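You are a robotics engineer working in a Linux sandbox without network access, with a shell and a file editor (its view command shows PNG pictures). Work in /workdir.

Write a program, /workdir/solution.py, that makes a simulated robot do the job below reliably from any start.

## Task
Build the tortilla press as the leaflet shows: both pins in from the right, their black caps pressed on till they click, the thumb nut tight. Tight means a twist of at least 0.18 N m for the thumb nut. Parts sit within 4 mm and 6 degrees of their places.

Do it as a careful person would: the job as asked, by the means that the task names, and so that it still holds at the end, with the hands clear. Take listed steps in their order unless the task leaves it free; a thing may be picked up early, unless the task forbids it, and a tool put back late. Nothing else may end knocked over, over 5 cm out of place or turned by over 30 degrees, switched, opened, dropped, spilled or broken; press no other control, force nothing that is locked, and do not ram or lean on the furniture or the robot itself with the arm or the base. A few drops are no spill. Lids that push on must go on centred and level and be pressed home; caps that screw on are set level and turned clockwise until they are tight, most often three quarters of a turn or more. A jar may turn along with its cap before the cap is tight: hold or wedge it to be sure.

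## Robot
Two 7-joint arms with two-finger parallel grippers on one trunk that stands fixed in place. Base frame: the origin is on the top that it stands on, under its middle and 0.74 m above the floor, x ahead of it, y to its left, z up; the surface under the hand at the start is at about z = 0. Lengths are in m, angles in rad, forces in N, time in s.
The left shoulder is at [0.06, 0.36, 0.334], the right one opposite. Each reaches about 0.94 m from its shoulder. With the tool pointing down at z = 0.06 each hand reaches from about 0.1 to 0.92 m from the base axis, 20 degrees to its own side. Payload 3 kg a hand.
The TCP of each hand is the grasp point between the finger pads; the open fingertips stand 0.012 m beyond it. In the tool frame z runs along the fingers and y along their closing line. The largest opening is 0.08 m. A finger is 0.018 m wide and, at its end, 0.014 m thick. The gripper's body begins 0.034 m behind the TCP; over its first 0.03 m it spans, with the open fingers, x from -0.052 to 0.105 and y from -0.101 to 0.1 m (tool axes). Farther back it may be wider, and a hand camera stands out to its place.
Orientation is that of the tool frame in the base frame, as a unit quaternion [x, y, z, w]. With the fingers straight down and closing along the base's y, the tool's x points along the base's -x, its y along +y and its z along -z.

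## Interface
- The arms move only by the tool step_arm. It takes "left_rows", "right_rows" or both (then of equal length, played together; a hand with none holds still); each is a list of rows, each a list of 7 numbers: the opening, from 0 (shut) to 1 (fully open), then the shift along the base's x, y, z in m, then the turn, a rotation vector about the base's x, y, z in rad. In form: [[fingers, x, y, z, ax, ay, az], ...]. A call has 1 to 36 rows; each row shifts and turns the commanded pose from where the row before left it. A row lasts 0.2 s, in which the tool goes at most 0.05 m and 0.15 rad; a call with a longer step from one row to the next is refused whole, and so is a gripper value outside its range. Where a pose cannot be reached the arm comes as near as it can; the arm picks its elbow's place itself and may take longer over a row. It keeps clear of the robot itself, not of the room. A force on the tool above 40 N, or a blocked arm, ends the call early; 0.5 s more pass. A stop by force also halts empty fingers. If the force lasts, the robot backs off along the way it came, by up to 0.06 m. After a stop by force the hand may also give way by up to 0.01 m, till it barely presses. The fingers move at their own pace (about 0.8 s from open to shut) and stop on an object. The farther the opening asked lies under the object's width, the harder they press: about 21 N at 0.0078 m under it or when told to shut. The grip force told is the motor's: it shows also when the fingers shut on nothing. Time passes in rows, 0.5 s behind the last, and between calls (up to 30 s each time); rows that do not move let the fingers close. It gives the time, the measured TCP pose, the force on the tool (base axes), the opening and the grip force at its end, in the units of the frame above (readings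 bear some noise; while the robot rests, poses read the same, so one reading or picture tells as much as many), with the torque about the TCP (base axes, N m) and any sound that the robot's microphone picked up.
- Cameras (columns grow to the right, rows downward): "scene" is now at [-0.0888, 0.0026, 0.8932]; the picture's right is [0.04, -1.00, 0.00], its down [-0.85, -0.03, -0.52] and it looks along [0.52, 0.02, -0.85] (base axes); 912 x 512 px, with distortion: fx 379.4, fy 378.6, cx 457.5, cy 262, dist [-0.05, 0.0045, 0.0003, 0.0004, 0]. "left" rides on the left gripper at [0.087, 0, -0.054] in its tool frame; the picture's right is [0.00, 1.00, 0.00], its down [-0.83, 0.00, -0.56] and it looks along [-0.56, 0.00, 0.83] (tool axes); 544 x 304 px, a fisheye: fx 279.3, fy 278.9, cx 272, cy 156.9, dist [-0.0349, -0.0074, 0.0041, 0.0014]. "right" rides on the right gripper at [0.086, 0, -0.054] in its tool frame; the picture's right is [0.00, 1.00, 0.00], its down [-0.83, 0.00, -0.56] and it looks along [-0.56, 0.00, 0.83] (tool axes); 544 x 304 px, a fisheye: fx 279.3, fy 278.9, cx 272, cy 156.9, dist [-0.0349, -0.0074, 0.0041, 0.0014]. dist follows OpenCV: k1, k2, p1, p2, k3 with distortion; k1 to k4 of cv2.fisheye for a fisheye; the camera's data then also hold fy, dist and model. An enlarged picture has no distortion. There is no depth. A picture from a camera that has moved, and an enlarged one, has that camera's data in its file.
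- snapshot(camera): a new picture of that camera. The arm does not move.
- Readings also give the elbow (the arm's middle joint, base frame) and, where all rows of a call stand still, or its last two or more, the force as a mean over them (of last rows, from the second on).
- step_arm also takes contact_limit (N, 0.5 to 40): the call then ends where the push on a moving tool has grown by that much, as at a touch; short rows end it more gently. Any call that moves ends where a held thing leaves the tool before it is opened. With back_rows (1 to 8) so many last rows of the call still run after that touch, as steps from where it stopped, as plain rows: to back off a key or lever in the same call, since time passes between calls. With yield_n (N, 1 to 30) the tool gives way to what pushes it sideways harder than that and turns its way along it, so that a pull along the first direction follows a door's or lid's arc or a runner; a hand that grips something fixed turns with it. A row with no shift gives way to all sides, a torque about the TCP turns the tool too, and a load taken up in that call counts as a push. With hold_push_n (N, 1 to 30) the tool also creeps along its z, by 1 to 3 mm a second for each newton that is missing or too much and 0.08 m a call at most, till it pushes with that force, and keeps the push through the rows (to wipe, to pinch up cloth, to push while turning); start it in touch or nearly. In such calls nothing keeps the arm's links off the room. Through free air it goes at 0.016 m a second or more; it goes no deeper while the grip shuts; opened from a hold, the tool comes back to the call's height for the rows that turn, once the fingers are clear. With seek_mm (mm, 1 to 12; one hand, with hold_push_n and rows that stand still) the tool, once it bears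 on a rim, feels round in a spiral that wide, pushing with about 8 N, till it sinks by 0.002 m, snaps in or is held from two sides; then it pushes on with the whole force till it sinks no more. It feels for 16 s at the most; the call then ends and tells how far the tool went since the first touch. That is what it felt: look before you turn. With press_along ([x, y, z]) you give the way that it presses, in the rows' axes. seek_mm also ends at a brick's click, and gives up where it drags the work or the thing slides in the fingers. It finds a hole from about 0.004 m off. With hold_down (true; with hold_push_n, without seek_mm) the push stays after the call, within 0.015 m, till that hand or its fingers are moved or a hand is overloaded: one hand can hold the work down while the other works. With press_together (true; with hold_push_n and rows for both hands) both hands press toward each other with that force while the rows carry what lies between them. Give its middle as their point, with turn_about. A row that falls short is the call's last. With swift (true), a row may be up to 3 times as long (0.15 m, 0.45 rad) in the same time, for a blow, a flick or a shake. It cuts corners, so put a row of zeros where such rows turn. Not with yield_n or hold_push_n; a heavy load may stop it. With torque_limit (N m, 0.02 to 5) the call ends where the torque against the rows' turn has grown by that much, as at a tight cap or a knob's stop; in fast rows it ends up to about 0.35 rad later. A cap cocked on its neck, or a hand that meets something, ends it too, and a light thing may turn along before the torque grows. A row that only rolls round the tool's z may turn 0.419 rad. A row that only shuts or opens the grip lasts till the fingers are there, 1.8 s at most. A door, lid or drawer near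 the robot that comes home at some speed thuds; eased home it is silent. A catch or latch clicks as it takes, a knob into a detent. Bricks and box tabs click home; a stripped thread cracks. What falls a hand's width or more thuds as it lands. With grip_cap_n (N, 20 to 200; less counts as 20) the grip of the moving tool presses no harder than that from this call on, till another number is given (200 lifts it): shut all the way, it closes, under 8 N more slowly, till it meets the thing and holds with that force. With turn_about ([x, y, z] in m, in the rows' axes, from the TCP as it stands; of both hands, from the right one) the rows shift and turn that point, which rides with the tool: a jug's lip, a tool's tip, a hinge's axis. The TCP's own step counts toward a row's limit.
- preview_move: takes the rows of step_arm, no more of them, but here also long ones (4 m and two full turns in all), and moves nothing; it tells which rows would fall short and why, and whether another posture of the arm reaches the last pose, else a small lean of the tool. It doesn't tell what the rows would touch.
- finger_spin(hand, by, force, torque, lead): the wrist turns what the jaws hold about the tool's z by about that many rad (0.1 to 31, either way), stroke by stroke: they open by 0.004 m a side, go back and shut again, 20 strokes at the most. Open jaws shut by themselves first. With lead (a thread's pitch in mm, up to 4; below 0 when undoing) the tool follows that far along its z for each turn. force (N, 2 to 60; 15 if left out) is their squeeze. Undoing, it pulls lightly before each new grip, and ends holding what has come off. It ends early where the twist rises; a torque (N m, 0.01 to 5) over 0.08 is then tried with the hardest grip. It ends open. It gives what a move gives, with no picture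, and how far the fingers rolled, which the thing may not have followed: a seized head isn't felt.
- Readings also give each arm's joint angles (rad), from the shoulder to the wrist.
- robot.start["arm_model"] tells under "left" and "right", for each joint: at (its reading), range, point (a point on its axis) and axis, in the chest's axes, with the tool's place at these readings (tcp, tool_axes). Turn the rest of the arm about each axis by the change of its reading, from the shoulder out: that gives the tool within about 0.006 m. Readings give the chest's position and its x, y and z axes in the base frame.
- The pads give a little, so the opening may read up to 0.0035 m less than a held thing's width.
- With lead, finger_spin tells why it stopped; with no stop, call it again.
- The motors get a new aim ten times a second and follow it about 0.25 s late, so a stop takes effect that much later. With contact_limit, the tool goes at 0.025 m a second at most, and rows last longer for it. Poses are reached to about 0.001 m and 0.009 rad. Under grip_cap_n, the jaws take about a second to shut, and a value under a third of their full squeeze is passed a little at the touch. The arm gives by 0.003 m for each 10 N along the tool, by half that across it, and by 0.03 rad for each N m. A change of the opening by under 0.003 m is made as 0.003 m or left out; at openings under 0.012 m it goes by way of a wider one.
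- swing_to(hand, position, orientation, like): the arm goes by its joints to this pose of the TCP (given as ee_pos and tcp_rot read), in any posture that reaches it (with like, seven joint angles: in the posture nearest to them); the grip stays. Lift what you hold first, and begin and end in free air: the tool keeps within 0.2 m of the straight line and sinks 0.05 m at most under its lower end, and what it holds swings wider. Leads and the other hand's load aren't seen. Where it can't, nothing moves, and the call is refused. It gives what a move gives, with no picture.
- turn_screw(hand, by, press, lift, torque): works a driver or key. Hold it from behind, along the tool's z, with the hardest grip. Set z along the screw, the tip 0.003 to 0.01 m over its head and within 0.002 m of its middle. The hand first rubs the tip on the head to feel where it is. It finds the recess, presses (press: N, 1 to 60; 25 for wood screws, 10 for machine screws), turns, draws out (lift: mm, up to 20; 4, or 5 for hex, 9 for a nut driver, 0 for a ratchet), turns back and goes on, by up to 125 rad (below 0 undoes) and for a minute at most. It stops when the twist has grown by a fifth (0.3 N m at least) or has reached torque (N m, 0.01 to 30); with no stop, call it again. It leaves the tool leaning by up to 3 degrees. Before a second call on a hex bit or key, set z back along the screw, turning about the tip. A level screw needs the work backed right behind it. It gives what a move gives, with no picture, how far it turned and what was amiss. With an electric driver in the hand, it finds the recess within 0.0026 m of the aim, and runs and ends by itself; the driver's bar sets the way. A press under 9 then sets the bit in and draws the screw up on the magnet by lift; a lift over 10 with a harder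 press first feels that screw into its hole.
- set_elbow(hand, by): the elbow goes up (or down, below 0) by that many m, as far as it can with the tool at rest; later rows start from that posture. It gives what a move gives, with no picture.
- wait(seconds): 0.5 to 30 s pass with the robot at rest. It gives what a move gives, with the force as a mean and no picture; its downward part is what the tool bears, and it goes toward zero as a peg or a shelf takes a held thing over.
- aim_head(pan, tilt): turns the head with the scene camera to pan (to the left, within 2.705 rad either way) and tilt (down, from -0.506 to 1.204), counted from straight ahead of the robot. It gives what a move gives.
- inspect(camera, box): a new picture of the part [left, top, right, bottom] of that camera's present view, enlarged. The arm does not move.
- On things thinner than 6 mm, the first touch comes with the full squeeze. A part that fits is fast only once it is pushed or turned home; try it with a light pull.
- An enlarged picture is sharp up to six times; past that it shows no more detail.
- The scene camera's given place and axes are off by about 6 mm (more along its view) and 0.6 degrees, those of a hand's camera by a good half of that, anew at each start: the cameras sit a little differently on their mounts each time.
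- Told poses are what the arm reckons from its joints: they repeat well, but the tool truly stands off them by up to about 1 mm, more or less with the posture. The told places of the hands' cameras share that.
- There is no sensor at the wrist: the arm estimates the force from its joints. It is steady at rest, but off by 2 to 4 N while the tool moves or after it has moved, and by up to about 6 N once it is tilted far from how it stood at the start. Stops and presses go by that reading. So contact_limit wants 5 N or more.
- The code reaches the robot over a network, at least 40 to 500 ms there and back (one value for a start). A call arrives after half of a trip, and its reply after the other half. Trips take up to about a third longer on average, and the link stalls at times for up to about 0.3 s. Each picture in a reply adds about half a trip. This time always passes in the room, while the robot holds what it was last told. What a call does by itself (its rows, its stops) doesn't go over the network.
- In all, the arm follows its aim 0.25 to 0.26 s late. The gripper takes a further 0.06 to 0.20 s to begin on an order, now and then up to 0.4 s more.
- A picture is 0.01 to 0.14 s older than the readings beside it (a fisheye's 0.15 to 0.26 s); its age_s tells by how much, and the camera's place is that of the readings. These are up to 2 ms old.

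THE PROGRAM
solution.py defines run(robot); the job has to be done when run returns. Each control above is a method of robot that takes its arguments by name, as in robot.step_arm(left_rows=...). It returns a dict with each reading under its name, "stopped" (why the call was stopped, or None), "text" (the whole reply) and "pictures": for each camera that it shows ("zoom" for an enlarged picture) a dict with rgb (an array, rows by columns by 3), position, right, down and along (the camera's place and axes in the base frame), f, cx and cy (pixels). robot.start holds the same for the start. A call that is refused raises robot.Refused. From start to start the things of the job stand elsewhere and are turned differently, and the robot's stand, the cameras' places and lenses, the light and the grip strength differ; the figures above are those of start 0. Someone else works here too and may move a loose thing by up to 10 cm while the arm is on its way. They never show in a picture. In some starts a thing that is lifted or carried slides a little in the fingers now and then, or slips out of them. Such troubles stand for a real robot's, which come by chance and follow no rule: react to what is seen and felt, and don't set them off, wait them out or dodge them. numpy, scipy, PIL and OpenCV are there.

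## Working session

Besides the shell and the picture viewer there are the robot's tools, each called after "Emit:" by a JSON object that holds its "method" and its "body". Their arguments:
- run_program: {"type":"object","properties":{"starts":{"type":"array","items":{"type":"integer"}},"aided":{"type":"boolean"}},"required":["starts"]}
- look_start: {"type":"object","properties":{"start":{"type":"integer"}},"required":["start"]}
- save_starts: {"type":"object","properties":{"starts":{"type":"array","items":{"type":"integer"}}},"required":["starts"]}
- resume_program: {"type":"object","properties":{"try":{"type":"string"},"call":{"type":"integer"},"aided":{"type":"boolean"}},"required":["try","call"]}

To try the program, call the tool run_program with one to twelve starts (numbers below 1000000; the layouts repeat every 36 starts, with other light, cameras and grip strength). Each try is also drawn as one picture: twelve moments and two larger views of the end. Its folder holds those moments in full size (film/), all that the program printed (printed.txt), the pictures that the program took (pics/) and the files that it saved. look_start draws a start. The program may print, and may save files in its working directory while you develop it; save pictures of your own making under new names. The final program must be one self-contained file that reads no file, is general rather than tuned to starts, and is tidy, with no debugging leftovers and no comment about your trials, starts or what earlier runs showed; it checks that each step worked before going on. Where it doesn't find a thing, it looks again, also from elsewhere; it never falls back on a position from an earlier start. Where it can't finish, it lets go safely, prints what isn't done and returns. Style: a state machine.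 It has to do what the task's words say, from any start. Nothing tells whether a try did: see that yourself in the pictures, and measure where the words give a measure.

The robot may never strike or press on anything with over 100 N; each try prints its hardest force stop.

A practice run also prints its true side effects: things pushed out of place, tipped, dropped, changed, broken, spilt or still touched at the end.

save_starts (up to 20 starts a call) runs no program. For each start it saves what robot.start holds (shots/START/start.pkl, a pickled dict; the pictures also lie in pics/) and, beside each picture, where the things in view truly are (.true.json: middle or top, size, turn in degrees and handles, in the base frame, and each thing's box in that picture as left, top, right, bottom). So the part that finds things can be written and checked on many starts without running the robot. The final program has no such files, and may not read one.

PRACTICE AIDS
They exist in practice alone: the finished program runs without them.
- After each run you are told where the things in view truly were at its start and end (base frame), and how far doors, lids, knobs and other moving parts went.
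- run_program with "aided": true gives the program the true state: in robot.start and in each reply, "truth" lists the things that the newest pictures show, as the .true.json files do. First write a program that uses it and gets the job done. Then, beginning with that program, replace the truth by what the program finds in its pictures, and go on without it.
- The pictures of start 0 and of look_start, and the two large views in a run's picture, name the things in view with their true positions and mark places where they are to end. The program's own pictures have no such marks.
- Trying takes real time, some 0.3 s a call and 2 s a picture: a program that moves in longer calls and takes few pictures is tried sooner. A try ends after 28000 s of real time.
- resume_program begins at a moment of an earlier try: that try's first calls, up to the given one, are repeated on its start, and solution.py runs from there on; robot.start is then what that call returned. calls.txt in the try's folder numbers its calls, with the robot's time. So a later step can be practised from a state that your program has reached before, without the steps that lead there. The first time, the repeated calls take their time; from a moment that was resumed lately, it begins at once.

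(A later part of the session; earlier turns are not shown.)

```bash
cd /workdir; cat src/90_job.py
```

```text
# ---------------------------------------------------------------- the job

ENTRY_GAP = 4 * MM
SEATED = 3.5 * MM
TOUCH = 8
LIGHT_TOUCH = 5
SEATING_PUSH = 12
CAP_PUSH = 32
NUT_TWIST = 0.18
NUT_LEAD = 1.25 * MM
NUT_TRAVEL = 7.5 * MM
NUT_HOLD = 7.3 * MM
NUT_OPENING = 44 * MM
SWEEP = 50 * DEG
PATIENCE = 120
PINS = LONG_PIN, SHORT_PIN
PARTS = [*PINS, TALL_POST, TALL_POST, PLATE, LEVER, BLOCK, GRIP, NUT, SHORT_POST, SHORT_POST, CAP, CAP, DOWEL, DOWEL]


class Job:
    """The state machine. Each state is a method that returns the next one.

    `placed` tells that the present part has been let go in the press, `secured` that a cap has clicked or the
    nut is tight. `risked` is a tool pose that will be shunned if trying it leads to trouble."""

    def __init__(self, robot):
        self.cell = Cell(robot)
        self.world, self.arm = self.cell.world, self.cell.right
        self.built, self.effort, self.retries = {}, 0, 0
        self.part = self.plan = self.seen = self.bracing = self.beside = self.wrench = self.risked = None
        self.surveyed = self.direct = self.placed = self.secured = False

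    def run(self):
        state = self.survey_table
        while state:
            state = self.advance(state)
        if len(self.built) < len(STEPS):
            print('Not done:', ', '.join(step.name for step in STEPS[len(self.built):]))

    def advance(self, state):
        self.effort += 1
        try:
            state = state()
        except Trouble as trouble:
            print('Trouble:', trouble)
            return self.recover if self.effort < 1.2 * PATIENCE else None
        return self.give_up if self.effort > PATIENCE and state in (self.choose, self.search, self.carry, self.verify) else state

    @property
    def step(self):
        return STEPS[len(self.built)]

    def loose(self):
        """The parts that would serve for the present step."""
        return [thing for thing in self.world.all(self.step.kind) if thing not in self.built.values()]

    def seat(self, step):
        """The step's site with the part all the way in, following the part that it goes into."""
        base, tilt = self.world.base.pose, (3 if step.kind is NUT else 92) * DEG
        site = Site(base @ step.seat, base[:3, :3] @ step.way, step.run + ENTRY_GAP, tilt)
        if step.anchor:
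            meant = base @ STEPS_BY_NAME[step.anchor].seat
            mouth = site.mouth(step.kind)
            shift = apply(self.built[step.anchor].pose @ inverse(meant), mouth) - mouth
            site = site._replace(pose=shifted(site.pose, shift - site.way * (shift @ site.way)))
        return site

    def goal(self):
        """The site where the fingers are to let go of the present part."""
        site, short = self.seat(self.step), self.step.short
        return site._replace(pose=shifted(site.pose, -site.way * short), run=site.run - short)

    # -------- finding and taking a part

    def survey_table(self):
        self.effort += PATIENCE // 4
        hunt(self.cell, PARTS, survey(self.cell))
        for thing in self.world.things:
            if thing.kind.holds:
                thing.pose = self.world.at_rest(thing, 3 * MM)
        self.surveyed, self.effort = True, 0
        return self.choose

    def choose(self):
        """Choose a part for the present step, and plan its way."""
        known, site, plans = self.part in self.loose(), self.goal(), []
        parts = [self.part] if known else sorted(self.loose(), key=lambda part: distance(part.pose, site.pose))
        self.plan_bracing()
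        for part in parts:
            if all(plan.cost > EASY_COST for plan, _ in plans) and (plan := plan_move(self.cell, part, site, self.beside)):
                plans.append((plan, part))
        if not plans:
            self.part = parts[0] if parts else None
            return self.drag if known else self.search
        self.plan, self.part = min(plans, key=lambda pair: pair[0].cost)
        self.arm, self.seen, self.direct, self.retries = self.plan.arm, self.part.pose, self.plan.site is site, 0
        return self.approach

    def approach(self):
        """Come over the part and look at it from two heights."""
        arm, part, pick = self.arm, self.part, self.plan.pick
        arm.other.park()
        arm.grip(pick.opening)
        self.risked = pick.tool
        arm.travel(pick.empty, backed(pick.tool, HOVER))
        stance, views = Estimate(), []
        for height in (HOVER, HOVER / 2):
            if views:
                arm.exits = [arm.aim]
                arm.go(backed(part.pose @ inverse(self.seen) @ pick.tool, height))
            views.append(arm.look(around(part.corners, 8 * MM), stance))
            if not resight(self.world, part, views):
                self.world.misses.append(part.position)
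                raise Trouble(f'the {self.step.name} is not where it was')
            change = step_between(self.seen, part.pose)
            if np.linalg.norm(change[:3]) > 4 * MM or np.linalg.norm(change[3:]) > 7 * DEG:
                self.risked = None
                arm.withdraw()
                return self.choose
        return self.grasp

    def grasp(self):
        arm, part, plan = self.arm, self.part, self.plan
        change = part.pose @ inverse(self.seen)
        tool = change @ plan.pick.tool
        if distance(arm.aim, backed(tool, HOVER / 2)) > MM:
            arm.go(backed(tool, HOVER / 2))
        arm.move(tool, contact_limit=TOUCH, settle=3)
        if distance(arm.pose, tool) > 2.5 * MM:
            raise Trouble(f'the hand did not get to the {self.step.name}')
        arm.grip(0)
        if not -4 * MM < arm.width - plan.grasp.width < 3 * MM:
            raise Trouble(f'the fingers did not get hold of the {self.step.name}')
        closing = arm.pose[:3, 1]
        part.pose = shifted(change @ plan.origin.pose, closing * (step_between(tool, arm.pose)[:3] @ closing))
        arm.hold(part)
        self.risked, arm.exits = None, [plan.origin.above @ arm.aim]
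        if plan.origin.way[2] > -0.9:
            arm.exits.insert(0, plan.origin.entry @ arm.aim)
        arm.withdraw()
        return self.carry

    def drag(self):
        """Draw a part that the fingers cannot get round into the open."""
        plan = plan_drag(self.cell, self.part)
        if not plan:
            self.effort += PATIENCE // 6
            raise Trouble(f'there is no way to take the {self.step.name}')
        arm, visit, shift = plan
        self.arm, self.risked = arm, visit.tool
        arm.other.park()
        self.come_behind(arm, visit, 6 * MM * Z - shift)
        arm.move(shifted(arm.aim, -10 * MM * Z), 2 * MM, contact_limit=LIGHT_TOUCH)
        arm.move(shifted(arm.aim, shift), 4 * MM, hold_push_n=LIGHT_TOUCH)
        self.part.pose, self.risked = shifted(self.part.pose, shift), None
        arm.aim, arm.exits = arm.pose, [backed(arm.pose, HOVER)]
        arm.withdraw()
        return self.search

    # -------- putting it in

    def look_at_load(self, mouth=None):
        """Check how the part sits in the fingers; gives the hand's view, which also takes in the mouth."""
        arm, part = self.arm, self.part
        points = np.r_[part.corners, part.corners - 20 * MM * Z if mouth is None else around(mouth[None], 45 * MM)]
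        view = arm.look(around(points, 5 * MM))
        if not sight_load(arm, view):
            raise Trouble(f'the {self.step.name} is not seen in the fingers')
        return view

    def place_as_held(self, site, beside=None):
        """How the hand can bring its load to the site, or None."""
        held = Grasp(inverse(self.arm.load.grasp), self.plan.grasp.width, 0, None)
        return Access(self.cell, self.part, site, [held], beside, 2 * MM).best(self.arm)

    def go_over(self, site, place):
        self.plan, self.risked = self.plan._replace(site=site, place=place), place.tool
        self.arm.travel(place.loaded, site.above @ place.tool)
        self.risked = None

    def carry(self):
        self.look_at_load()
        if not (contact(self.arm)[:, 2] < 9 * MM).any():
            return self.lower
        self.plan_bracing()
        site, beside = (self.goal(), self.beside) if self.direct else (self.plan.site, None)
        place = self.place_as_held(site, beside)
        if not place:
            return self.set_aside
        self.go_over(site, place)
        return self.lay_down if not self.direct else self.brace if beside else self.line_up

    def set_aside(self):
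        """Take the part to a lay-by, to be grasped anew."""
        self.arm.other.park()
        options = [(site, place) for site in lay_bys(self.world, self.part)
                   for place in [self.place_as_held(site)] if place]
        if not options:
            return self.lower
        self.go_over(*min(options, key=lambda option: option[1].cost))
        return self.lay_down

    def lower(self):
        """Put the part down on whatever is under it."""
        arm = self.arm
        arm.exits = [arm.aim]
        arm.move(shifted(arm.aim, -Z * self.part.corners[:, 2].min()), contact_limit=LIGHT_TOUCH)
        arm.load = None
        arm.grip(arm.width + 8 * MM)
        arm.withdraw()
        return self.search

    def tool_for(self, site):
        """The pose of the tool in which its load is at the site."""
        return self.part.kind.matched(site.pose, self.part.pose) @ inverse(self.arm.load.grasp)

    def lay_down(self):
        arm, site = self.arm, self.plan.site
        sight_load(arm, arm.look(around(self.part.corners, 15 * MM)))
        tool, arm.exits = self.tool_for(site), [arm.aim]
        arm.go(site.above @ tool, settle=0)
        arm.move(shifted(tool, -Z * 0.5 * MM), contact_limit=TOUCH, settle=2)
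        self.let_go()
        return self.choose

    def line_up(self):
        """Bring the part before its hole, measuring it against the press."""
        arm, step, views = self.arm, self.step, []
        arm.exits = [arm.aim]
        for _ in range(3):
            views = views[:1] + [self.look_at_load(self.goal().mouth(step.kind))]
            head = witness(self.cell)
            if register(self.world, views, head, arm if step.kind is LEVER else None) < PLAIN:
                return self.find_press
            if step.anchor:
                self.confirm_built(step.anchor, [*views, head])
            views[-1].screen = Solids.join([views[-1].screen, self.part.solids])
            site = self.goal()
            tool = site.entry @ self.tool_for(site)
            change = distance(arm.aim, tool)
            if change > 0.3 * MM:
                arm.go(tool)
            if change < 1.5 * MM:
                break
        self.plan = self.plan._replace(site=site)
        return self.insert

    def still_to_go(self, site):
        return (site.pose[:3, 3] - self.part.position) @ site.way

    def insert(self):
        arm, site, kind = self.arm, self.plan.site, self.step.kind
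        arm.exits.insert(0, arm.aim)
        self.cell.sounds = ''
        home = shifted(arm.aim, site.way * (self.still_to_go(site) + 0.5 * MM))
        if kind is PLATE:
            self.lead_plate()
        arm.move(home, 5 * MM, 2, contact_limit=CAP_PUSH / 2 if kind is CAP else TOUCH)
        if self.still_to_go(site) > SEATED and kind in (*PINS, CAP):
            arm.go(shifted(arm.aim, -site.way * ENTRY_GAP))
            arm.move(home, 5 * MM, 2, contact_limit=CAP_PUSH / 2 if kind is CAP else TOUCH)
        elif self.still_to_go(site) > SEATED and kind not in (PLATE, LEVER):
            arm.feel_in(site.way, SEATING_PUSH)
        if self.still_to_go(site) > SEATED or arm.empty:
            raise Trouble(f'the {self.step.name} does not go in')
        if kind is CAP:
            self.press_cap()
        elif kind is GRIP:
            self.centre_lever()
        elif kind is NUT:
            self.start_nut()
        self.placed = True
        self.let_go()
        return self.push_pin if kind in PINS else self.verify

    def lead_plate(self):
        """Ease the plate's tongue in between the short posts: one edge first, then the other beside it."""
        arm, underside = self.arm, self.part.pose @ placed(0, 0, -10)
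        tool = inverse(underside) @ arm.aim
        for y, z, roll in ((2.5, 1, 0), (2.5, -4.5, 5), (-1.2, -4.5, 5), (-1.2, -11, 0)):
            if arm.move(underside @ placed(-2.5, y, z, turn(X * roll * DEG)) @ tool, 3 * MM, 1, contact_limit=TOUCH):
                raise Trouble('the plate catches on a post')

    def centre_lever(self):
        """The lever and its posts have play: lead its end to its proper place by the part on its stud."""
        arm, lever = self.arm, self.built['lever']
        shift = ((self.world.base.pose @ self.step.seat)[:3, 3] - self.part.position) * (1, 1, 0)
        if np.linalg.norm(shift) > MM:
            arm.move(shifted(arm.aim, shift), 2 * MM, 2, contact_limit=TOUCH)
            lever.pose = self.world.base.pose @ STEPS_BY_NAME['lever'].seat

    def let_go(self):
        arm = self.arm
        arm.load, arm.exits = None, [backed(arm.aim, HOVER)]
        arm.grip(self.plan.place.opening)
        arm.withdraw()

    # -------- pins, caps and the nut

    def behind(self, arm, thing, run, pose):
        """How the arm can set its shut fingertips against the head of a pin at that pose, coming from `run` away."""
        visit = Access(self.cell, thing, Site(pose, -pose[:3, 2], run), presses_of(thing.kind)).best(arm)
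        if not visit:
            raise Trouble(f'the {arm.name} hand cannot get behind the {thing.kind.name}')
        return visit

    def come_behind(self, arm, visit, back):
        """Shut the fingers and bring them to that shift from where they are to press."""
        arm.grip(0)
        arm.travel(visit.loaded, shifted(visit.tool, back + RISE * Z))
        arm.exits = [arm.aim]
        arm.go(shifted(visit.tool, back))

    def push_pin(self):
        arm, pin, seat = self.arm, self.part, self.seat(self.step)
        run = self.still_to_go(seat) + 2 * ENTRY_GAP
        visit = self.behind(arm, pin, run, seat.pose)
        self.come_behind(arm, visit, -seat.way * run)
        arm.move(shifted(visit.tool, seat.way * 2 * MM), 5 * MM, 2, contact_limit=TOUCH)
        pin.pose = shifted(seat.pose, seat.way * min(step_between(visit.tool, arm.pose)[:3] @ seat.way, 0))
        arm.exits = [backed(shifted(arm.aim, -seat.way * 10 * MM), HOVER / 2)]
        arm.withdraw()
        return self.verify

    def plan_bracing(self):
        """While a cap is pressed on, the left hand is to back its pin."""
        self.beside = None
        if self.step.kind is CAP:
            pin = self.built[self.step.anchor]
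            self.bracing = self.behind(self.cell.left, pin, ENTRY_GAP, pin.pose)
            self.beside = self.cell.left.solids_at(self.bracing.empty, self.bracing.tool, 0)

    def brace(self):
        """Set the left fingertips against the head of the pin."""
        arm, way = self.cell.left, self.seat(self.step).way
        self.come_behind(arm, self.bracing, way * ENTRY_GAP)
        arm.exits = [shifted(arm.aim, way * ENTRY_GAP + RISE * Z)]
        arm.go(self.bracing.tool, settle=2)
        return self.line_up

    def press_cap(self):
        """Squeeze cap and pin between the hands, little by little, until the cap snaps on."""
        cell, way, strokes = self.cell, self.plan.site.way, 0
        while 'snap' not in cell.sounds and -self.arm.force @ way < CAP_PUSH and strokes < 12:
            cell.squeeze(way * 2 * MM)
            strokes += 1
        self.secured = 'snap' in cell.sounds
        cell.squeeze(-way * (2 * strokes + 1) * MM)
        cell.left.withdraw()
        if not self.secured:
            raise Trouble(f'the {self.step.name} does not click')

    def start_nut(self):
        """Turn the nut onto its thread, as far as the wrist allows."""
        arm = self.arm
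        room = arm.model.high[6] - arm.posture[6] - 0.25
        arm.move(nudged(arm.aim, np.r_[0, 0, -0.5 * MM, -Z * min(room, 2 * SWEEP)]))

    def reach_nut(self):
        """Come over the nut, upright and closing across the lever, with the most room to roll."""
        arm, seat = self.arm, self.world.base.pose @ self.step.seat
        tools = np.array([shifted(seat @ twin @ spin(Y, np.pi), NUT_HOLD * Z) for twin in (np.eye(4), HALF_TURNS[2])])
        arm.grip(NUT_OPENING)
        postures, strains = arm.postures(backed(tools, HOVER), arm.obstacles())
        best = (np.abs(postures[:, 6] - arm.model.middle[6]) + 9 * np.isinf(strains)).argmin()
        arm.travel(postures[best], backed(tools[best], HOVER))
        self.wrench, arm.exits = tools[best], [arm.aim]
        return self.centre_nut if self.secured else self.screw_nut

    def stroke(self, height, start, end):
        """Take hold of the nut, roll it clockwise and let go; gives the twist that the fingers bore at the end."""
        arm, tool = self.arm, backed(self.wrench, height)
        arm.go(tool @ spin(Z, start), settle=0)
        arm.grip(0)
        if arm.width < NUT.holds[0].width - 3 * MM or arm.move(tool @ spin(Z, end), settle=2):
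            raise Trouble('the thumb nut has left the fingers')
        twist = arm.twist
        arm.grip(NUT_OPENING)
        return twist - arm.twist

    def screw_nut(self):
        """Run the nut most of the way down in long strokes."""
        top = min(self.still_to_go(self.seat(self.step)), NUT_TRAVEL)
        for height in np.arange(top, NUT_LEAD, -NUT_LEAD * SWEEP / np.pi):
            self.stroke(height, -SWEEP, SWEEP)
        self.part.pose = self.world.base.pose @ self.step.seat
        return self.tighten_nut

    def tighten_nut(self):
        """Go on in short strokes, by turns to either side, till the nut has borne the twist more than once."""
        twists = np.zeros(0)
        while (twists > NUT_TWIST + 0.02).sum() < 3 and (twists > NUT_TWIST / 2).sum() < 14 and len(twists) < 60:
            end = (SWEEP if len(twists) % 2 else -0.2 * SWEEP) - 7 * DEG * (len(twists) // 2 % 4)
            sweep = (20 if twists.max(initial=0) > NUT_TWIST / 2 else 35) * DEG
            twists = np.r_[twists, self.stroke(0, end - sweep, end)]
        print('twists', twists.round(2))
        self.secured = twists.max() > NUT_TWIST
        if not self.secured:
            self.effort += PATIENCE // 4
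            raise Trouble('the thumb nut does not get tight')
        return self.centre_nut

    def centre_nut(self):
        """The lever and its posts have play: set them right by closing on the nut, lengthwise and crosswise."""
        arm = self.arm
        roll = arm.model.solve(self.wrench, arm.posture)[0][0, 6] - arm.model.middle[6]
        for angle in -np.sign(roll) * np.pi / 2, 0:
            arm.go(self.wrench @ spin(Z, angle))
            arm.grip(0)
            arm.grip(NUT_OPENING)
        arm.withdraw()
        return self.verify

    # -------- checking

    def confirm_built(self, name, views):
        """Fit a part that should be in its place, within the play that it has there, or else part of the way in;
        gives how well the views show it."""
        step, part = STEPS_BY_NAME[name], self.built.get(name, self.part)
        screen, seat, fits = self.world.solids(part), self.seat(step), []

        def at(shift):
            return Thing(part.kind, shifted(seat.pose, shift * MM))

        shifts = [0 * X, -2 * seat.way, 2 * seat.way, -4 * seat.way, 3 * X, -3 * X, 3 * Y, -3 * Y]
        if name not in self.built:
            proud = [-seat.way * length for length in np.arange(6, seat.run / MM, 3)]
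            shifts += sorted(proud, key=lambda shift: promise(at(shift), views, screen))[-2:]
            depth = self.still_to_go(seat) / MM
            shifts.sort(key=lambda shift: abs(shift @ seat.way + depth) > max(depth / 2, 4.5))
        for shift in shifts:
            guess = at(shift).believe(np.array([1, 1, 0.4]) * MM, np.array([0.4, 0.4, 1.5]) * DEG)
            guess.score = confirm(guess, views, screen, [3, 2, 1.5, 1, 0.7]) - 0.015 * min(np.linalg.norm(shift), 5)
            fits.append(guess)
            if guess.score > SURE:
                break
        best = max(fits, key=lambda guess: guess.score)
        part.pose = best.pose if best.score > PLAIN else seat.pose
        return best.score

    def in_place(self):
        step = self.step
        off, askew = step.kind.misfit(self.part.pose, self.seat(step).pose)
        if step.kind is NUT:
            off = distance(self.part.pose, self.world.base.pose @ step.seat) * self.secured
        return off < SEATED and askew < 4 * DEG if step.kind is not PLATE else off + 0.04 * askew < 2.6 * MM

    def verify(self):
        """See where the part has come to sit; while that leaves a doubt, look from other sides."""
        arm, part, step, views, sightings = self.arm, self.part, self.step, [], []
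        for _ in range(3):
            if views:
                arm.stand_to_see(part.position, 0.17 + part.kind.radius, None, 35 * DEG, [part], views)
            views.append(arm.look(around(part.corners, 35 * MM)))
            pair = [views[-1], witness(self.cell)]
            if register(self.world, pair[:1], pair[1]) < PLAIN:
                return self.find_press
            if step.anchor:
                self.confirm_built(step.anchor, pair)
            sightings.append((self.confirm_built(step.name, pair), part.pose))
            if sightings[-1][0] > PLAIN and self.in_place():
                return self.reach_nut if step.kind is NUT and not self.secured else self.tick_off
        score, part.pose = max(sightings, key=lambda sighting: sighting[0])
        print(f'The {step.name} is not seen in its place')
        if self.secured and (step.kind is CAP or score < PLAIN):
            return self.tick_off
        if score > PLAIN and step.kind in (*PINS, NUT):
            return self.reach_nut if step.kind is NUT else self.push_pin
        self.placed = False
        return self.choose if score > PLAIN else self.search

    def tick_off(self):
        self.built[self.step.name] = self.part
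        self.world.base.riders.append(self.part)
        self.placed = self.secured = False
        self.effort = 0
        return self.choose if len(self.built) < len(STEPS) else self.finish

    def finish(self):
        self.cell.park()

    # -------- when something has gone wrong

    def recover(self):
        """Get the hands into free air, and go on from what has become of the part."""
        arm, part = self.arm, self.part
        if arm.load and arm.empty:
            arm.load = self.risked = None
            part.pose = shifted(part.pose, Z * (self.world.level_under(part) - part.corners[:, 2].min()))
            self.placed = self.secured or distance(part.pose, self.goal().pose) < self.goal().run + RISE
        if self.risked is not None:
            self.cell.shunned.append(self.risked)
        self.risked = None
        if not arm.load and arm.opening == 0 and not arm.empty:
            arm.grip(arm.width + 8 * MM)
        arm.other.withdraw()
        if arm.load and self.secured:
            self.placed = True
            self.let_go()
        arm.withdraw()
        if self.effort > PATIENCE:
            return self.give_up
        if arm.load:
            self.retries += 1
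            return self.carry if self.retries % 3 else self.set_aside
        return self.verify if self.placed else self.search if self.surveyed else self.survey_table

    def search(self):
        """Look for the present part afresh."""
        others = [thing for thing in self.loose() if thing is not self.part]
        if self.part in self.loose():
            seek(self.cell, self.part)
        elif not others:
            hunt(self.cell, [self.step.kind], scene_views(self.cell))
        self.part = next((thing for thing in self.loose() if thing not in others), None)
        if not self.loose():
            self.effort += PATIENCE // 3
            raise Trouble(f'the {self.step.name} is not to be found')
        return self.choose

    def find_press(self):
        print('The press is not where it was')
        for arm in (self.arm.other, self.arm):
            arm.withdraw()
        seek_press(self.cell)
        self.effort += PATIENCE // 12
        return self.carry if self.arm.load else self.verify

    def give_up(self):
        return self.set_aside if self.arm.load else self.finish


def run(robot):
    Job(robot).run()
```

```bash
cd /workdir; cat src/50_arm.py src/60_motion.py
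```

```text
# ---------------------------------------------------------------- the arm's own geometry

def hand_shape():
    shape = Shape(3.2).box((-20, 20), (-101, 101), (-46, -34)).box((-25, 25), (-103, 103), (-68, -46))
    shape.box((-32, 32), (-101, 101), (-108, -68)).box((-53, -30), (-17, 17), (-82, -44))
    shape.box((-37, 37), (-90, -20), (-147, -108)).box((-7, 7), (40, 104), (-127, -108))
    shape.include(Shape(2).box((-13, 13), (-13, 13), (-13, 13)), (93, 0, -65), turn(-34 * DEG * Y))
    shape.include(Shape(3).box((-32, 32), (-5, 5), (-5, 5)), (56, 0, -84), turn(-22 * DEG * Y))
    return shape.lathe([(46, -175), (46, -108)])


def finger_shape():
    shape = Shape(1.3).box((-9, 9), (0, 15), (3, 12)).box((-9, 9), (0, 18), (-5, 3))
    return shape.box((-10, 10), (4, 22), (-15, -5)).box((-10.5, 10.5), (8, 26), (-34, -15))


HAND, FINGER = hand_shape(), finger_shape()


def finger_poses(width):
    return [frame(Y * width / 2), frame(-Y * width / 2) @ spin(Z, np.pi)]


def hand_solids(width):
    return Solids.join([HAND.solids] + [FINGER.solids.moved(p) for p in finger_poses(width)])


def rotations(axis, angles):
    """Rotation matrices about one axis for many angles."""
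    k = np.array([[0, -axis[2], axis[1]], [axis[2], 0, -axis[0]], [-axis[1], axis[0], 0]])
    return np.eye(3) + np.sin(angles)[:, None, None] * k + (1 - np.cos(angles))[:, None, None] * (k @ k)


class Kinematics:
    """Forward and inverse kinematics of one arm for many postures at once, and its links as balls."""

    def __init__(self, model, chest):
        self.at = np.array(model['at'])
        self.low, self.high = np.array(model['range']).T
        self.middle = (self.low + self.high) / 2
        self.points = apply(chest, model['point'])
        self.axes = unit(np.array(model['axis'])) @ chest[:3, :3].T
        axes = Rotation.from_matrix(np.array(model['tool_axes']).T).as_matrix()
        self.tool = chest @ frame(model['tcp'], axes)
        shoulder, upper, elbow, wrist, roll = self.points[[1, 2, 3, 5, 6]]
        bend, flex = self.axes[[3, 5]]
        forearm = self.axes[4] * np.sign(self.axes[4] @ (wrist - elbow))
        down = self.tool[:3, 2]
        knuckle = roll + down * ((wrist - roll) @ down)
        balls = [(1, shoulder + (upper - shoulder) * f, 0.062) for f in (0.35, 0.55, 0.75)]
        balls += [(2, elbow + bend * s, 0.057) for s in (-0.06, 0, 0.06)]
        balls += [(3, wrist - forearm * d, 0.06) for d in (0.33, 0.28, 0.22)]
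        balls += [(4, wrist - forearm * d + flex * s, r) for d, s, r in (
            (0.18, 0.045, 0.052), (0.13, 0.075, 0.038), (0.08, 0.085, 0.038), (0, 0.075, 0.057), (0, 0.04, 0.057))]
        balls += [(5, wrist, 0.055), (5, (wrist + knuckle) / 2, 0.055), (5, knuckle + down * 0.005, 0.057),
                  (5, knuckle - down * 0.035, 0.055)]
        self.links, self.centres, self.radii = (np.array(column) for column in zip(*balls))
        foot = Shape(50).lathe([(78, 0), (78, 30), (66, 30), (66, 400)])
        foot.box((-155, 20), (-96, 96), (0, 30)).box((-155, 0), (-70, 70), (0, 130))
        guard = Shape(50).lathe([(106, 0), (106, 55), (97, 55), (97, 175), (76, 175), (76, 400)])
        guard.box((-185, 45), (-122, 122), (0, 55)).box((-185, 0), (-97, 97), (0, 160))
        self.column, self.keep_out = (shape.solids.moved(frame(shoulder * (1, 1, 0))) for shape in (foot, guard))

    def chain(self, postures):
        """For each posture, how each link has moved from where the model describes it."""
        postures = np.atleast_2d(postures)
        moves = np.zeros((len(postures), 7, 4, 4))
        moves[..., 3, 3] = 1
        for j in range(7):
            rotation = rotations(self.axes[j], postures[:, j] - self.at[j])
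            moves[:, j, :3, :3], moves[:, j, :3, 3] = rotation, self.points[j] - rotation @ self.points[j]
            if j:
                moves[:, j] = moves[:, j - 1] @ moves[:, j]
        return moves

    def poses(self, postures):
        return self.chain(postures)[:, 6] @ self.tool

    def balls(self, postures):
        moves = self.chain(postures)[:, self.links]
        return np.einsum('nbij,bj->nbi', moves[..., :3, :3], self.centres) + moves[..., :3, 3]

    def may_reach(self, goals):
        """Which goals aren't plainly too far away."""
        return np.linalg.norm(goals[:, :3, 3] - 0.207 * goals[:, :3, 2] - self.points[1], axis=1) < 0.8

    def solve(self, goals, seeds, rounds=30, slack=0.08):
        """Postures near the seeds that reach the goals, and which of them do."""
        postures = np.array(np.atleast_2d(seeds), float)
        goals = np.broadcast_to(goals, (len(postures), 4, 4))
        weights = np.array([1, 1, 1, 0.3, 0.3, 0.3])
        for count in range(rounds + 1):
            moves = self.chain(postures)
            poses = moves[:, 6] @ self.tool
            twist = Rotation.from_matrix(goals[:, :3, :3] @ poses[:, :3, :3].transpose(0, 2, 1)).as_rotvec()
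            error = np.c_[goals[:, :3, 3] - poses[:, :3, 3], twist] * weights
            reached = np.linalg.norm(error, axis=1) < 0.3 * MM
            if reached.all() or count == rounds:
                return postures, reached
            axes = np.einsum('njab,jb->nja', moves[..., :3, :3], self.axes)
            points = np.einsum('njab,jb->nja', moves[..., :3, :3], self.points) + moves[..., :3, 3]
            columns = np.concatenate([cross(axes, poses[:, None, :3, 3] - points), axes], 2) * weights
            pinned = (postures <= self.low + slack) | (postures >= self.high - slack)
            for _ in range(2 if pinned.any() else 1):
                gram = columns.transpose(0, 2, 1) @ columns + 2e-4 * np.eye(6)
                change = (columns @ np.linalg.solve(gram, error[..., None]))[..., 0]
                columns = columns * ~(pinned & (change * (postures - self.middle) > 0))[..., None]
            change *= np.minimum(1, 0.5 / np.maximum(np.abs(change).max(1, keepdims=True), 1e-9))
            postures = np.clip(postures + change, self.low + slack, self.high - slack)


# ---------------------------------------------------------------- cameras and arms

FULL_OPENING = 0.08
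ROW_DIGITS = 4
ROOMY = 30 * MM
PALE_WOOD = 0.16, -0.31, 4.72
SEEDS = np.array([(0, 0.2, 0, 2, 0, 1, 0)] * 2 + [(-0.64 * side, 0.2, 0.8 * side, 2, 0, 1, 0) for side in (1, -1)]
                 + [(0, 0.3, 0, 2.8, 2.6 * side, 0.1, 0) for side in (1, -1)])
Load = namedtuple('Load', 'thing grasp down')


class Trouble(Exception):
    """A step did not work out as meant."""


class Refusal(Trouble):
    """The robot would not make a move."""


class Camera:
    """One of the robot's cameras, with the estimate of how it truly sits."""

    def __init__(self, name, picture, carrier, shift, rotation):
        self.name, self.fisheye = name, picture.get('model') == 'fisheye'
        self.lens = np.array([[picture['f'], 0, picture['cx']], [0, picture['fy'], picture['cy']], [0, 0, 1]])
        self.dist, self.size = np.array(picture['dist']), np.array(picture['rgb'].shape[1::-1])
        self.seat = inverse(carrier) @ told_pose(picture)
        self.mount = Estimate(shift=(shift, shift, 2 * shift), rotation=rotation)
        self.white = np.array(PALE_WOOD, np.float32)

    def pose(self, carrier):
        return carrier @ self.seat @ self.mount.pose

    def pixels(self, carrier, points):
        local = apply(inverse(self.pose(carrier)), points)
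        local[:, 2] = np.maximum(local[:, 2], 0.3 * np.linalg.norm(local, axis=1))
        project = cv2.fisheye.projectPoints if self.fisheye else cv2.projectPoints
        return project(local[:, None], np.zeros(3), np.zeros(3), self.lens, self.dist)[0][:, 0]

    def sees(self, carrier, point, screen):
        pixel = self.pixels(carrier, point[None])[0]
        inside = (np.abs(pixel - self.size / 2) < self.size / 2 - 8).all()
        return inside and not screen.hide(point[None], self.pose(carrier)[:3, 3])[0]

    def box(self, carrier, points):
        """The part of the picture that holds the points, or that is nearest to them."""
        pixels = np.clip(self.pixels(carrier, points), 0, self.size)
        half = np.maximum(np.ptp(pixels, axis=0) / 2, self.size / 14)
        middle = np.clip((pixels.min(0) + pixels.max(0)) / 2, half, self.size - half)
        return np.r_[middle - half, middle + half].tolist()


class Arm:
    """One arm: its readings, its motions and the planning of free paths."""

    def __init__(self, cell, name):
        self.cell, self.name = cell, name
        start = cell.readings
        chest = frame(start['chest position'], Rotation.from_matrix(np.array(start['chest axes']).T).as_matrix())
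        self.model = Kinematics(start['arm_model'][name], chest)
        self.side = np.sign(self.model.points[0, 1])
        self.camera = Camera(name, start['pictures'][name], self.pose, 2.5 * MM, 0.35 * DEG)
        self.aim, self.opening, self.load, self.exits = self.pose, FULL_OPENING, None, []
        self.berth = frame((0.42, 0.36 * self.side, 0.42), turn(np.pi * Y))
        self.berth_posture = self.postures(self.berth[None], ENVELOPE)[0][0]
        self.parked = self.solids_at(self.berth_posture, self.berth, FULL_OPENING)

    def reading(self, key):
        return np.array(self.cell.readings[f'{self.name}_{key}'])

    @property
    def pose(self):
        return frame(self.reading('ee_pos'), Rotation.from_quat(self.reading('tcp_rot')).as_matrix())

    @property
    def posture(self):
        return self.reading('joint angles')

    @property
    def width(self):
        return float(self.reading('gripper_width'))

    @property
    def empty(self):
        """Whether the fingers have shut on nothing."""
        return self.width < 2.5 * MM

    @property
    def force(self):
        return self.reading('ft_force')

    @property
    def twist(self):
        return self.reading('wrist_torque')[2]

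    @property
    def other(self):
        return next(arm for arm in self.cell.arms if arm is not self)

    @property
    def solids(self):
        return self.solids_at(self.posture, self.pose, self.width)

    def solids_at(self, posture, pose, width):
        balls = self.model.balls(posture)[0]
        links = Solids([frame(b) for b in balls], np.repeat(self.model.radii, 3), np.ones(len(balls)))
        return Solids.join([links, self.model.column, hand_solids(width).moved(pose)])

    # -------- moving

    def command(self, control, **arguments):
        """Call one of the robot's controls; tells why it stopped early, if it did."""
        try:
            self.cell.readings = reply = getattr(self.cell.robot, control)(**arguments)
        except self.cell.robot.Refused as refusal:
            raise Refusal(f'{control} was refused: {refusal}') from None
        self.cell.sounds += str(reply.get('heard', ''))
        for arm in self.cell.arms:
            if arm.load:
                arm.load.thing.pose = arm.pose @ arm.load.grasp
        return reply['stopped']

    def move(self, goal, pace=30 * MM, settle=0, **options):
        """Go straight to the goal, by at most `pace` a row; tells why it stopped early, if it did."""
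        start, step = self.aim, step_between(self.aim, goal)
        count = int(np.ceil(max(np.linalg.norm(step[:3]) / pace, np.linalg.norm(step[3:]) / 0.12, 1)))
        track = np.round(np.linspace(0, step, count + 1), ROW_DIGITS)
        steps = [*np.diff(track, axis=0), *np.zeros((settle, 6))]
        for first in range(0, len(steps), 36):
            stopped = self.command('step_arm', **self.rows(steps[first:first + 36]), **options)
            if stopped:
                way = unit(step[:3])
                on_line = frame(start[:3, 3] + way * (step_between(start, self.pose)[:3] @ way), self.pose[:3, :3])
                self.aim = on_line if "on the row's line" in self.cell.readings['text'] else self.pose
                return stopped
        self.aim = nudged(start, track[-1])
        return None

    def rows(self, steps):
        return {f'{self.name}_rows': [[self.opening / FULL_OPENING, *map(float, step)] for step in steps]}

    def feel_in(self, way, push):
        """Feel round for the hole that the load has missed, and push it in."""
        self.command('step_arm', **self.rows(np.zeros((2, 6))), press_along=way.tolist(), hold_push_n=push, seek_mm=4)
        self.aim = self.pose

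    def go(self, goal, pace=30 * MM, settle=4):
        """Go straight to the goal through what should be free air."""
        stopped = self.move(goal, pace, settle)
        if stopped or distance(self.pose, goal) > 5 * MM:
            self.aim = self.pose
            raise Trouble(f'the {self.name} hand fell short: {stopped}')

    def withdraw(self):
        """Go back to free air by the way that was noted on going in."""
        while self.exits:
            self.go(self.exits.pop(0), pace=15 * MM, settle=0 if self.exits else 2)

    def grip(self, opening):
        self.opening = float(np.clip(opening, 0, FULL_OPENING))
        return self.move(self.aim)

    def swing(self, posture, pose):
        stopped = self.command('swing_to', hand=self.name, position=pose[:3, 3].tolist(), like=posture.tolist(),
                               orientation=Rotation.from_matrix(pose[:3, :3]).as_quat().tolist())
        self.aim = self.pose if stopped else pose
        if stopped:
            raise Trouble(f'the {self.name} arm was stopped on its way: {stopped}')

    def travel(self, posture, pose):
        """Take the tool to a pose in a given posture, round whatever is in the way.
        A swing that is refused is cut in two; if a short one is, that posture is shunned."""
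        refused, stops = [], self.route(posture, [])
        while stops:
            try:
                self.swing(stops[0], self.model.poses(stops[0])[0] if stops[1:] else pose)
                stops.pop(0)
            except Refusal:
                if np.abs(self.posture - stops[0]).max() > 0.25:
                    stops.insert(0, (self.posture + stops[0]) / 2)
                elif stops[1:] and len(refused) < 6:
                    refused.append(stops[0])
                    stops = self.route(posture, refused)
                else:
                    raise
        self.command('wait', seconds=0.8)

    def hold(self, thing):
        """Note how the thing sits in the fingers, and which way gravity pulls it there."""
        self.load = Load(thing, inverse(self.pose) @ thing.pose, -self.pose[2, :3])

    # -------- planning

    def obstacles(self, *ignored):
        held = [self.load.thing] if self.load else []
        return Solids.join([self.cell.world.obstacles(*ignored, *held), self.other.solids])

    def link_gaps(self, postures, solids):
        balls = self.model.balls(postures)
        distances = solids.distances(balls.reshape(-1, 3)).min(0).reshape(balls.shape[:2])
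        return (distances - self.model.radii).min(1)

    def hand_gaps(self, poses, solids, width, reach=ROOMY):
        """The room left round the hand's body, and round its fingers."""
        solids = Solids.join([solids, self.model.keep_out])
        fingers = [FINGER.cloud.gaps(poses @ finger, solids, reach) for finger in finger_poses(width)]
        return HAND.cloud.gaps(poses, solids, reach), np.minimum(*fingers)

    def gaps(self, postures, solids):
        """The room left round the whole arm and its load."""
        poses = self.model.poses(postures)
        gaps = [self.link_gaps(postures, solids), *self.hand_gaps(poses, solids, self.width)]
        if self.load:
            gaps.append(self.load.thing.shape.cloud.gaps(poses @ self.load.grasp, solids, ROOMY))
        return np.min(gaps, 0)

    def strain(self, postures, solids):
        """How awkward postures are; infinite where a link comes too near to something."""
        model = self.model
        slack = np.minimum(postures - model.low, model.high - postures)
        cramped = (np.maximum(0.4 - slack, 0) ** 2).sum(1) * 10
        stretched = np.maximum(0.9 - postures[:, 3], 0) * 3
        gaps = self.link_gaps(postures, solids)
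        costs = cramped + stretched + 0.2 * postures[:, 2] ** 2 + np.maximum(1 - gaps / (1.5 * ROOMY), 0) * 2
        return np.where(gaps > 12 * MM, costs + 0.05 * np.abs(postures - self.posture).sum(1), np.inf)

    def postures(self, poses, solids):
        """The least awkward posture for each pose, and its strain."""
        model = self.model
        reach = poses[:, :3, 3] - 0.2 * poses[:, :3, 2] - model.points[0]
        heading = np.arctan2(reach[:, 1], reach[:, 0])
        count = len(SEEDS) - 2 * (np.linalg.norm(reach[:, :2], axis=1).min() > 0.36)
        seeds = np.tile(SEEDS[:count], (len(poses), 1, 1))
        seeds[..., 0] += heading[:, None] * model.axes[0, 2]
        seeds, goals = seeds.reshape(-1, 7), np.repeat(poses, count, 0)
        seeds[:, 6] = model.middle[6]
        tools = model.poses(seeds)
        twist = Rotation.from_matrix(tools[:, :3, :3].transpose(0, 2, 1) @ goals[:, :3, :3]).as_quat(canonical=True)
        roll = 2 * np.arctan2(twist[:, 2], twist[:, 3])
        roll[1::count] -= 2 * np.pi * np.sign(roll[1::count])
        seeds[:, 6] += np.clip(roll, -2.6, 2.6) * np.sign(model.axes[6] @ model.tool[:3, 2])
        postures, reached = model.solve(goals, seeds, 20)
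        costs = np.where(reached, self.strain(postures, solids), np.inf).reshape(-1, count)
        return postures.reshape(-1, count, 7)[np.arange(len(poses)), costs.argmin(1)], costs.min(1)

    def route(self, goal, refused):
        """The postures to swing through on the way to the goal posture, keeping off the refused ones."""
        solids = self.obstacles()
        ends = np.array([self.posture, goal])

        def passable(pair, gaps):
            track = np.linspace(*pair, 40)
            return (all(np.abs(track - posture).max(1).min() > 0.9 * min(np.abs(ends - posture).max(1).min(), 0.3)
                        for posture in refused) and self.can_swing(*pair, solids, *gaps))

        if passable(ends, self.gaps(ends, solids)):
            return [goal]
        random = self.cell.random
        blend = np.repeat([0, 0.3, 0.5, 0.7, 1], 4)[:, None]
        seeds = ends[0] * (1 - blend) + ends[1] * blend
        poses = self.model.poses(seeds)
        poses[:, 2, 3] += np.tile([0.05, 0.11, 0.2, 0.32], 5)
        nodes = np.concatenate([ends, self.model.solve(poses, seeds)[0]])
        blocked = set()
        for spread in (0.15, 0.3, 0.5, 0.7):
            gaps = self.gaps(nodes, solids)
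            lengths = 0.7 + np.abs(nodes[:, None] - nodes[None]).max(2)
            usable = (gaps > 10 * MM) | (np.arange(len(nodes)) < 2)
            lengths[~usable] = lengths[:, ~usable] = np.inf
            for i, j in blocked:
                lengths[i, j] = lengths[j, i] = np.inf
            free = set()
            for _ in range(60):
                before = dijkstra(lengths, indices=1, return_predecessors=True)[1]
                if before[0] < 0:
                    break
                path = [0]
                while path[-1] != 1:
                    path.append(before[path[-1]])
                for i, j in zip(path, path[1:]):
                    if (i, j) not in free and not passable(nodes[[i, j]], gaps[[i, j]]):
                        blocked.add((i, j))
                        lengths[i, j] = lengths[j, i] = np.inf
                        break
                    free.add((i, j))
                else:
                    return list(nodes[path[1:]])
            more = nodes[random.integers(len(nodes), size=40)] + random.normal(0, spread, (40, 7))
            nodes = np.concatenate([nodes, np.clip(more, self.model.low + 0.2, self.model.high - 0.2)])
        raise Trouble(f'no free way for the {self.name} arm')

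    def can_swing(self, start, end, solids, start_gap, end_gap):
        blend = np.linspace(0, 1, 3 + int(np.abs(end - start).max() / 0.025))[:, None]
        postures = start + blend * (end - start)
        track = self.model.poses(postures)[:, :3, 3]
        straight = track[0] + blend * (track[-1] - track[0])
        if np.linalg.norm(track - straight, axis=1).max() > 0.15 or track[:, 2].min() < straight[:, 2].min() - 0.03:
            return False
        needed = np.full(len(blend), 18 * MM)
        for posture, gap in ((start, start_gap), (end, end_gap)):
            needed = np.minimum(needed, min(gap, 0.8 * gap) - 1.5 * MM + 0.04 * np.abs(postures - posture).max(1))
        return all((self.gaps(postures[k::4], solids) >= needed[k::4]).all() for k in (2, 0, 1, 3) if k < len(blend))

    # -------- looking

    def stand_to_see(self, point, range_, heading=None, slant=25 * DEG, ignored=(), earlier=()):
        """Put the camera at that range from the point, looking at it along the heading (seen from above),
        at the slant from upright and from another side than the earlier views, as nearly as the room allows."""
        yaws, slants = (g.ravel() for g in np.meshgrid(np.arange(0, 360, 22.5) * DEG, np.array([5, 20, 35, 50]) * DEG))
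        sight = turn(-28 * DEG * Y) @ Z
        poses = np.array([frame(point, turn(Z * yaw) @ turn(Y * (np.pi + 28 * DEG - s)))
                          @ frame(-range_ * sight - self.camera.seat[:3, 3]) for yaw, s in zip(yaws, slants)])
        eyes = self.camera.pose(poses)[:, :3, 3]
        solids = self.obstacles()
        postures, costs = self.postures(poses, solids)
        costs += 3 * np.abs(slants - slant)
        if heading is not None:
            costs += 4 * (1 - np.cos(yaws - heading))
        for view in earlier:
            costs += 3 * np.exp(-(angle_between(eyes - point, view.eye - point) / (30 * DEG)) ** 2)
        screen = self.obstacles(*ignored)
        target = point + 12 * MM * np.array([X, -X, Y, -Y, Z]) + 5 * MM * Z
        costs += [3 * screen.hide(target, eye).mean() for eye in eyes]
        costs[self.gaps(postures, solids) < 20 * MM] = np.inf
        for best in np.argsort(costs)[:4]:
            if np.isfinite(costs[best]):
                try:
                    return self.travel(postures[best], poses[best])
                except Trouble as trouble:
                    print('Another viewpoint is tried:', trouble)
        raise Trouble(f'the {self.name} camera cannot get a view')

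    def park(self):
        if np.abs(step_between(self.pose, self.berth)).max() > 0.02:
            self.travel(self.berth_posture, self.berth)

    def look(self, points, stance=None):
        return self.cell.look(self.camera, self.pose, points, stance)


class Cell:
    """The robot, its cameras and what it knows of the table."""

    def __init__(self, robot):
        self.robot, self.readings, self.sounds = robot, robot.start, ''
        self.world, self.random, self.shunned = World(), np.random.default_rng(0), []
        self.head = Camera('scene', robot.start['pictures']['scene'], np.eye(4), 5 * MM, 0.6 * DEG)
        self.arms = self.left, self.right = Arm(self, 'left'), Arm(self, 'right')
        self.head_stance = Estimate(shift=LOCKED, rotation=LOCKED)

    def arms_for(self, point):
        """Both arms, the one on the point's side first."""
        return sorted(self.arms, key=lambda arm: -arm.side * point[1])

    def park(self):
        for arm in sorted(self.arms, key=lambda arm: -arm.pose[2, 3]):
            arm.park()

    def squeeze(self, shift):
        """Shift the right hand by that much, and the left one against it."""
        rows = {}
        for arm, share in ((self.left, -shift), (self.right, shift)):
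            rows.update(arm.rows([np.r_[share, 0, 0, 0], np.zeros(6), np.zeros(6)]))
            arm.aim = shifted(arm.aim, share)
        return self.right.command('step_arm', **rows)

    def look(self, camera, carrier, points, stance=None):
        """An enlarged picture that holds the points."""
        picture = self.robot.inspect(camera=camera.name, box=camera.box(carrier, points))['pictures']['zoom']
        view = View(picture, camera, carrier, stance or Estimate())
        robot = Solids.join([arm.solids for arm in self.arms]).grown(8 * MM * (camera is self.head))
        view.screen = robot.pick(robot.distances(view.eye[None])[:, 0] > 12 * MM)
        return view
```

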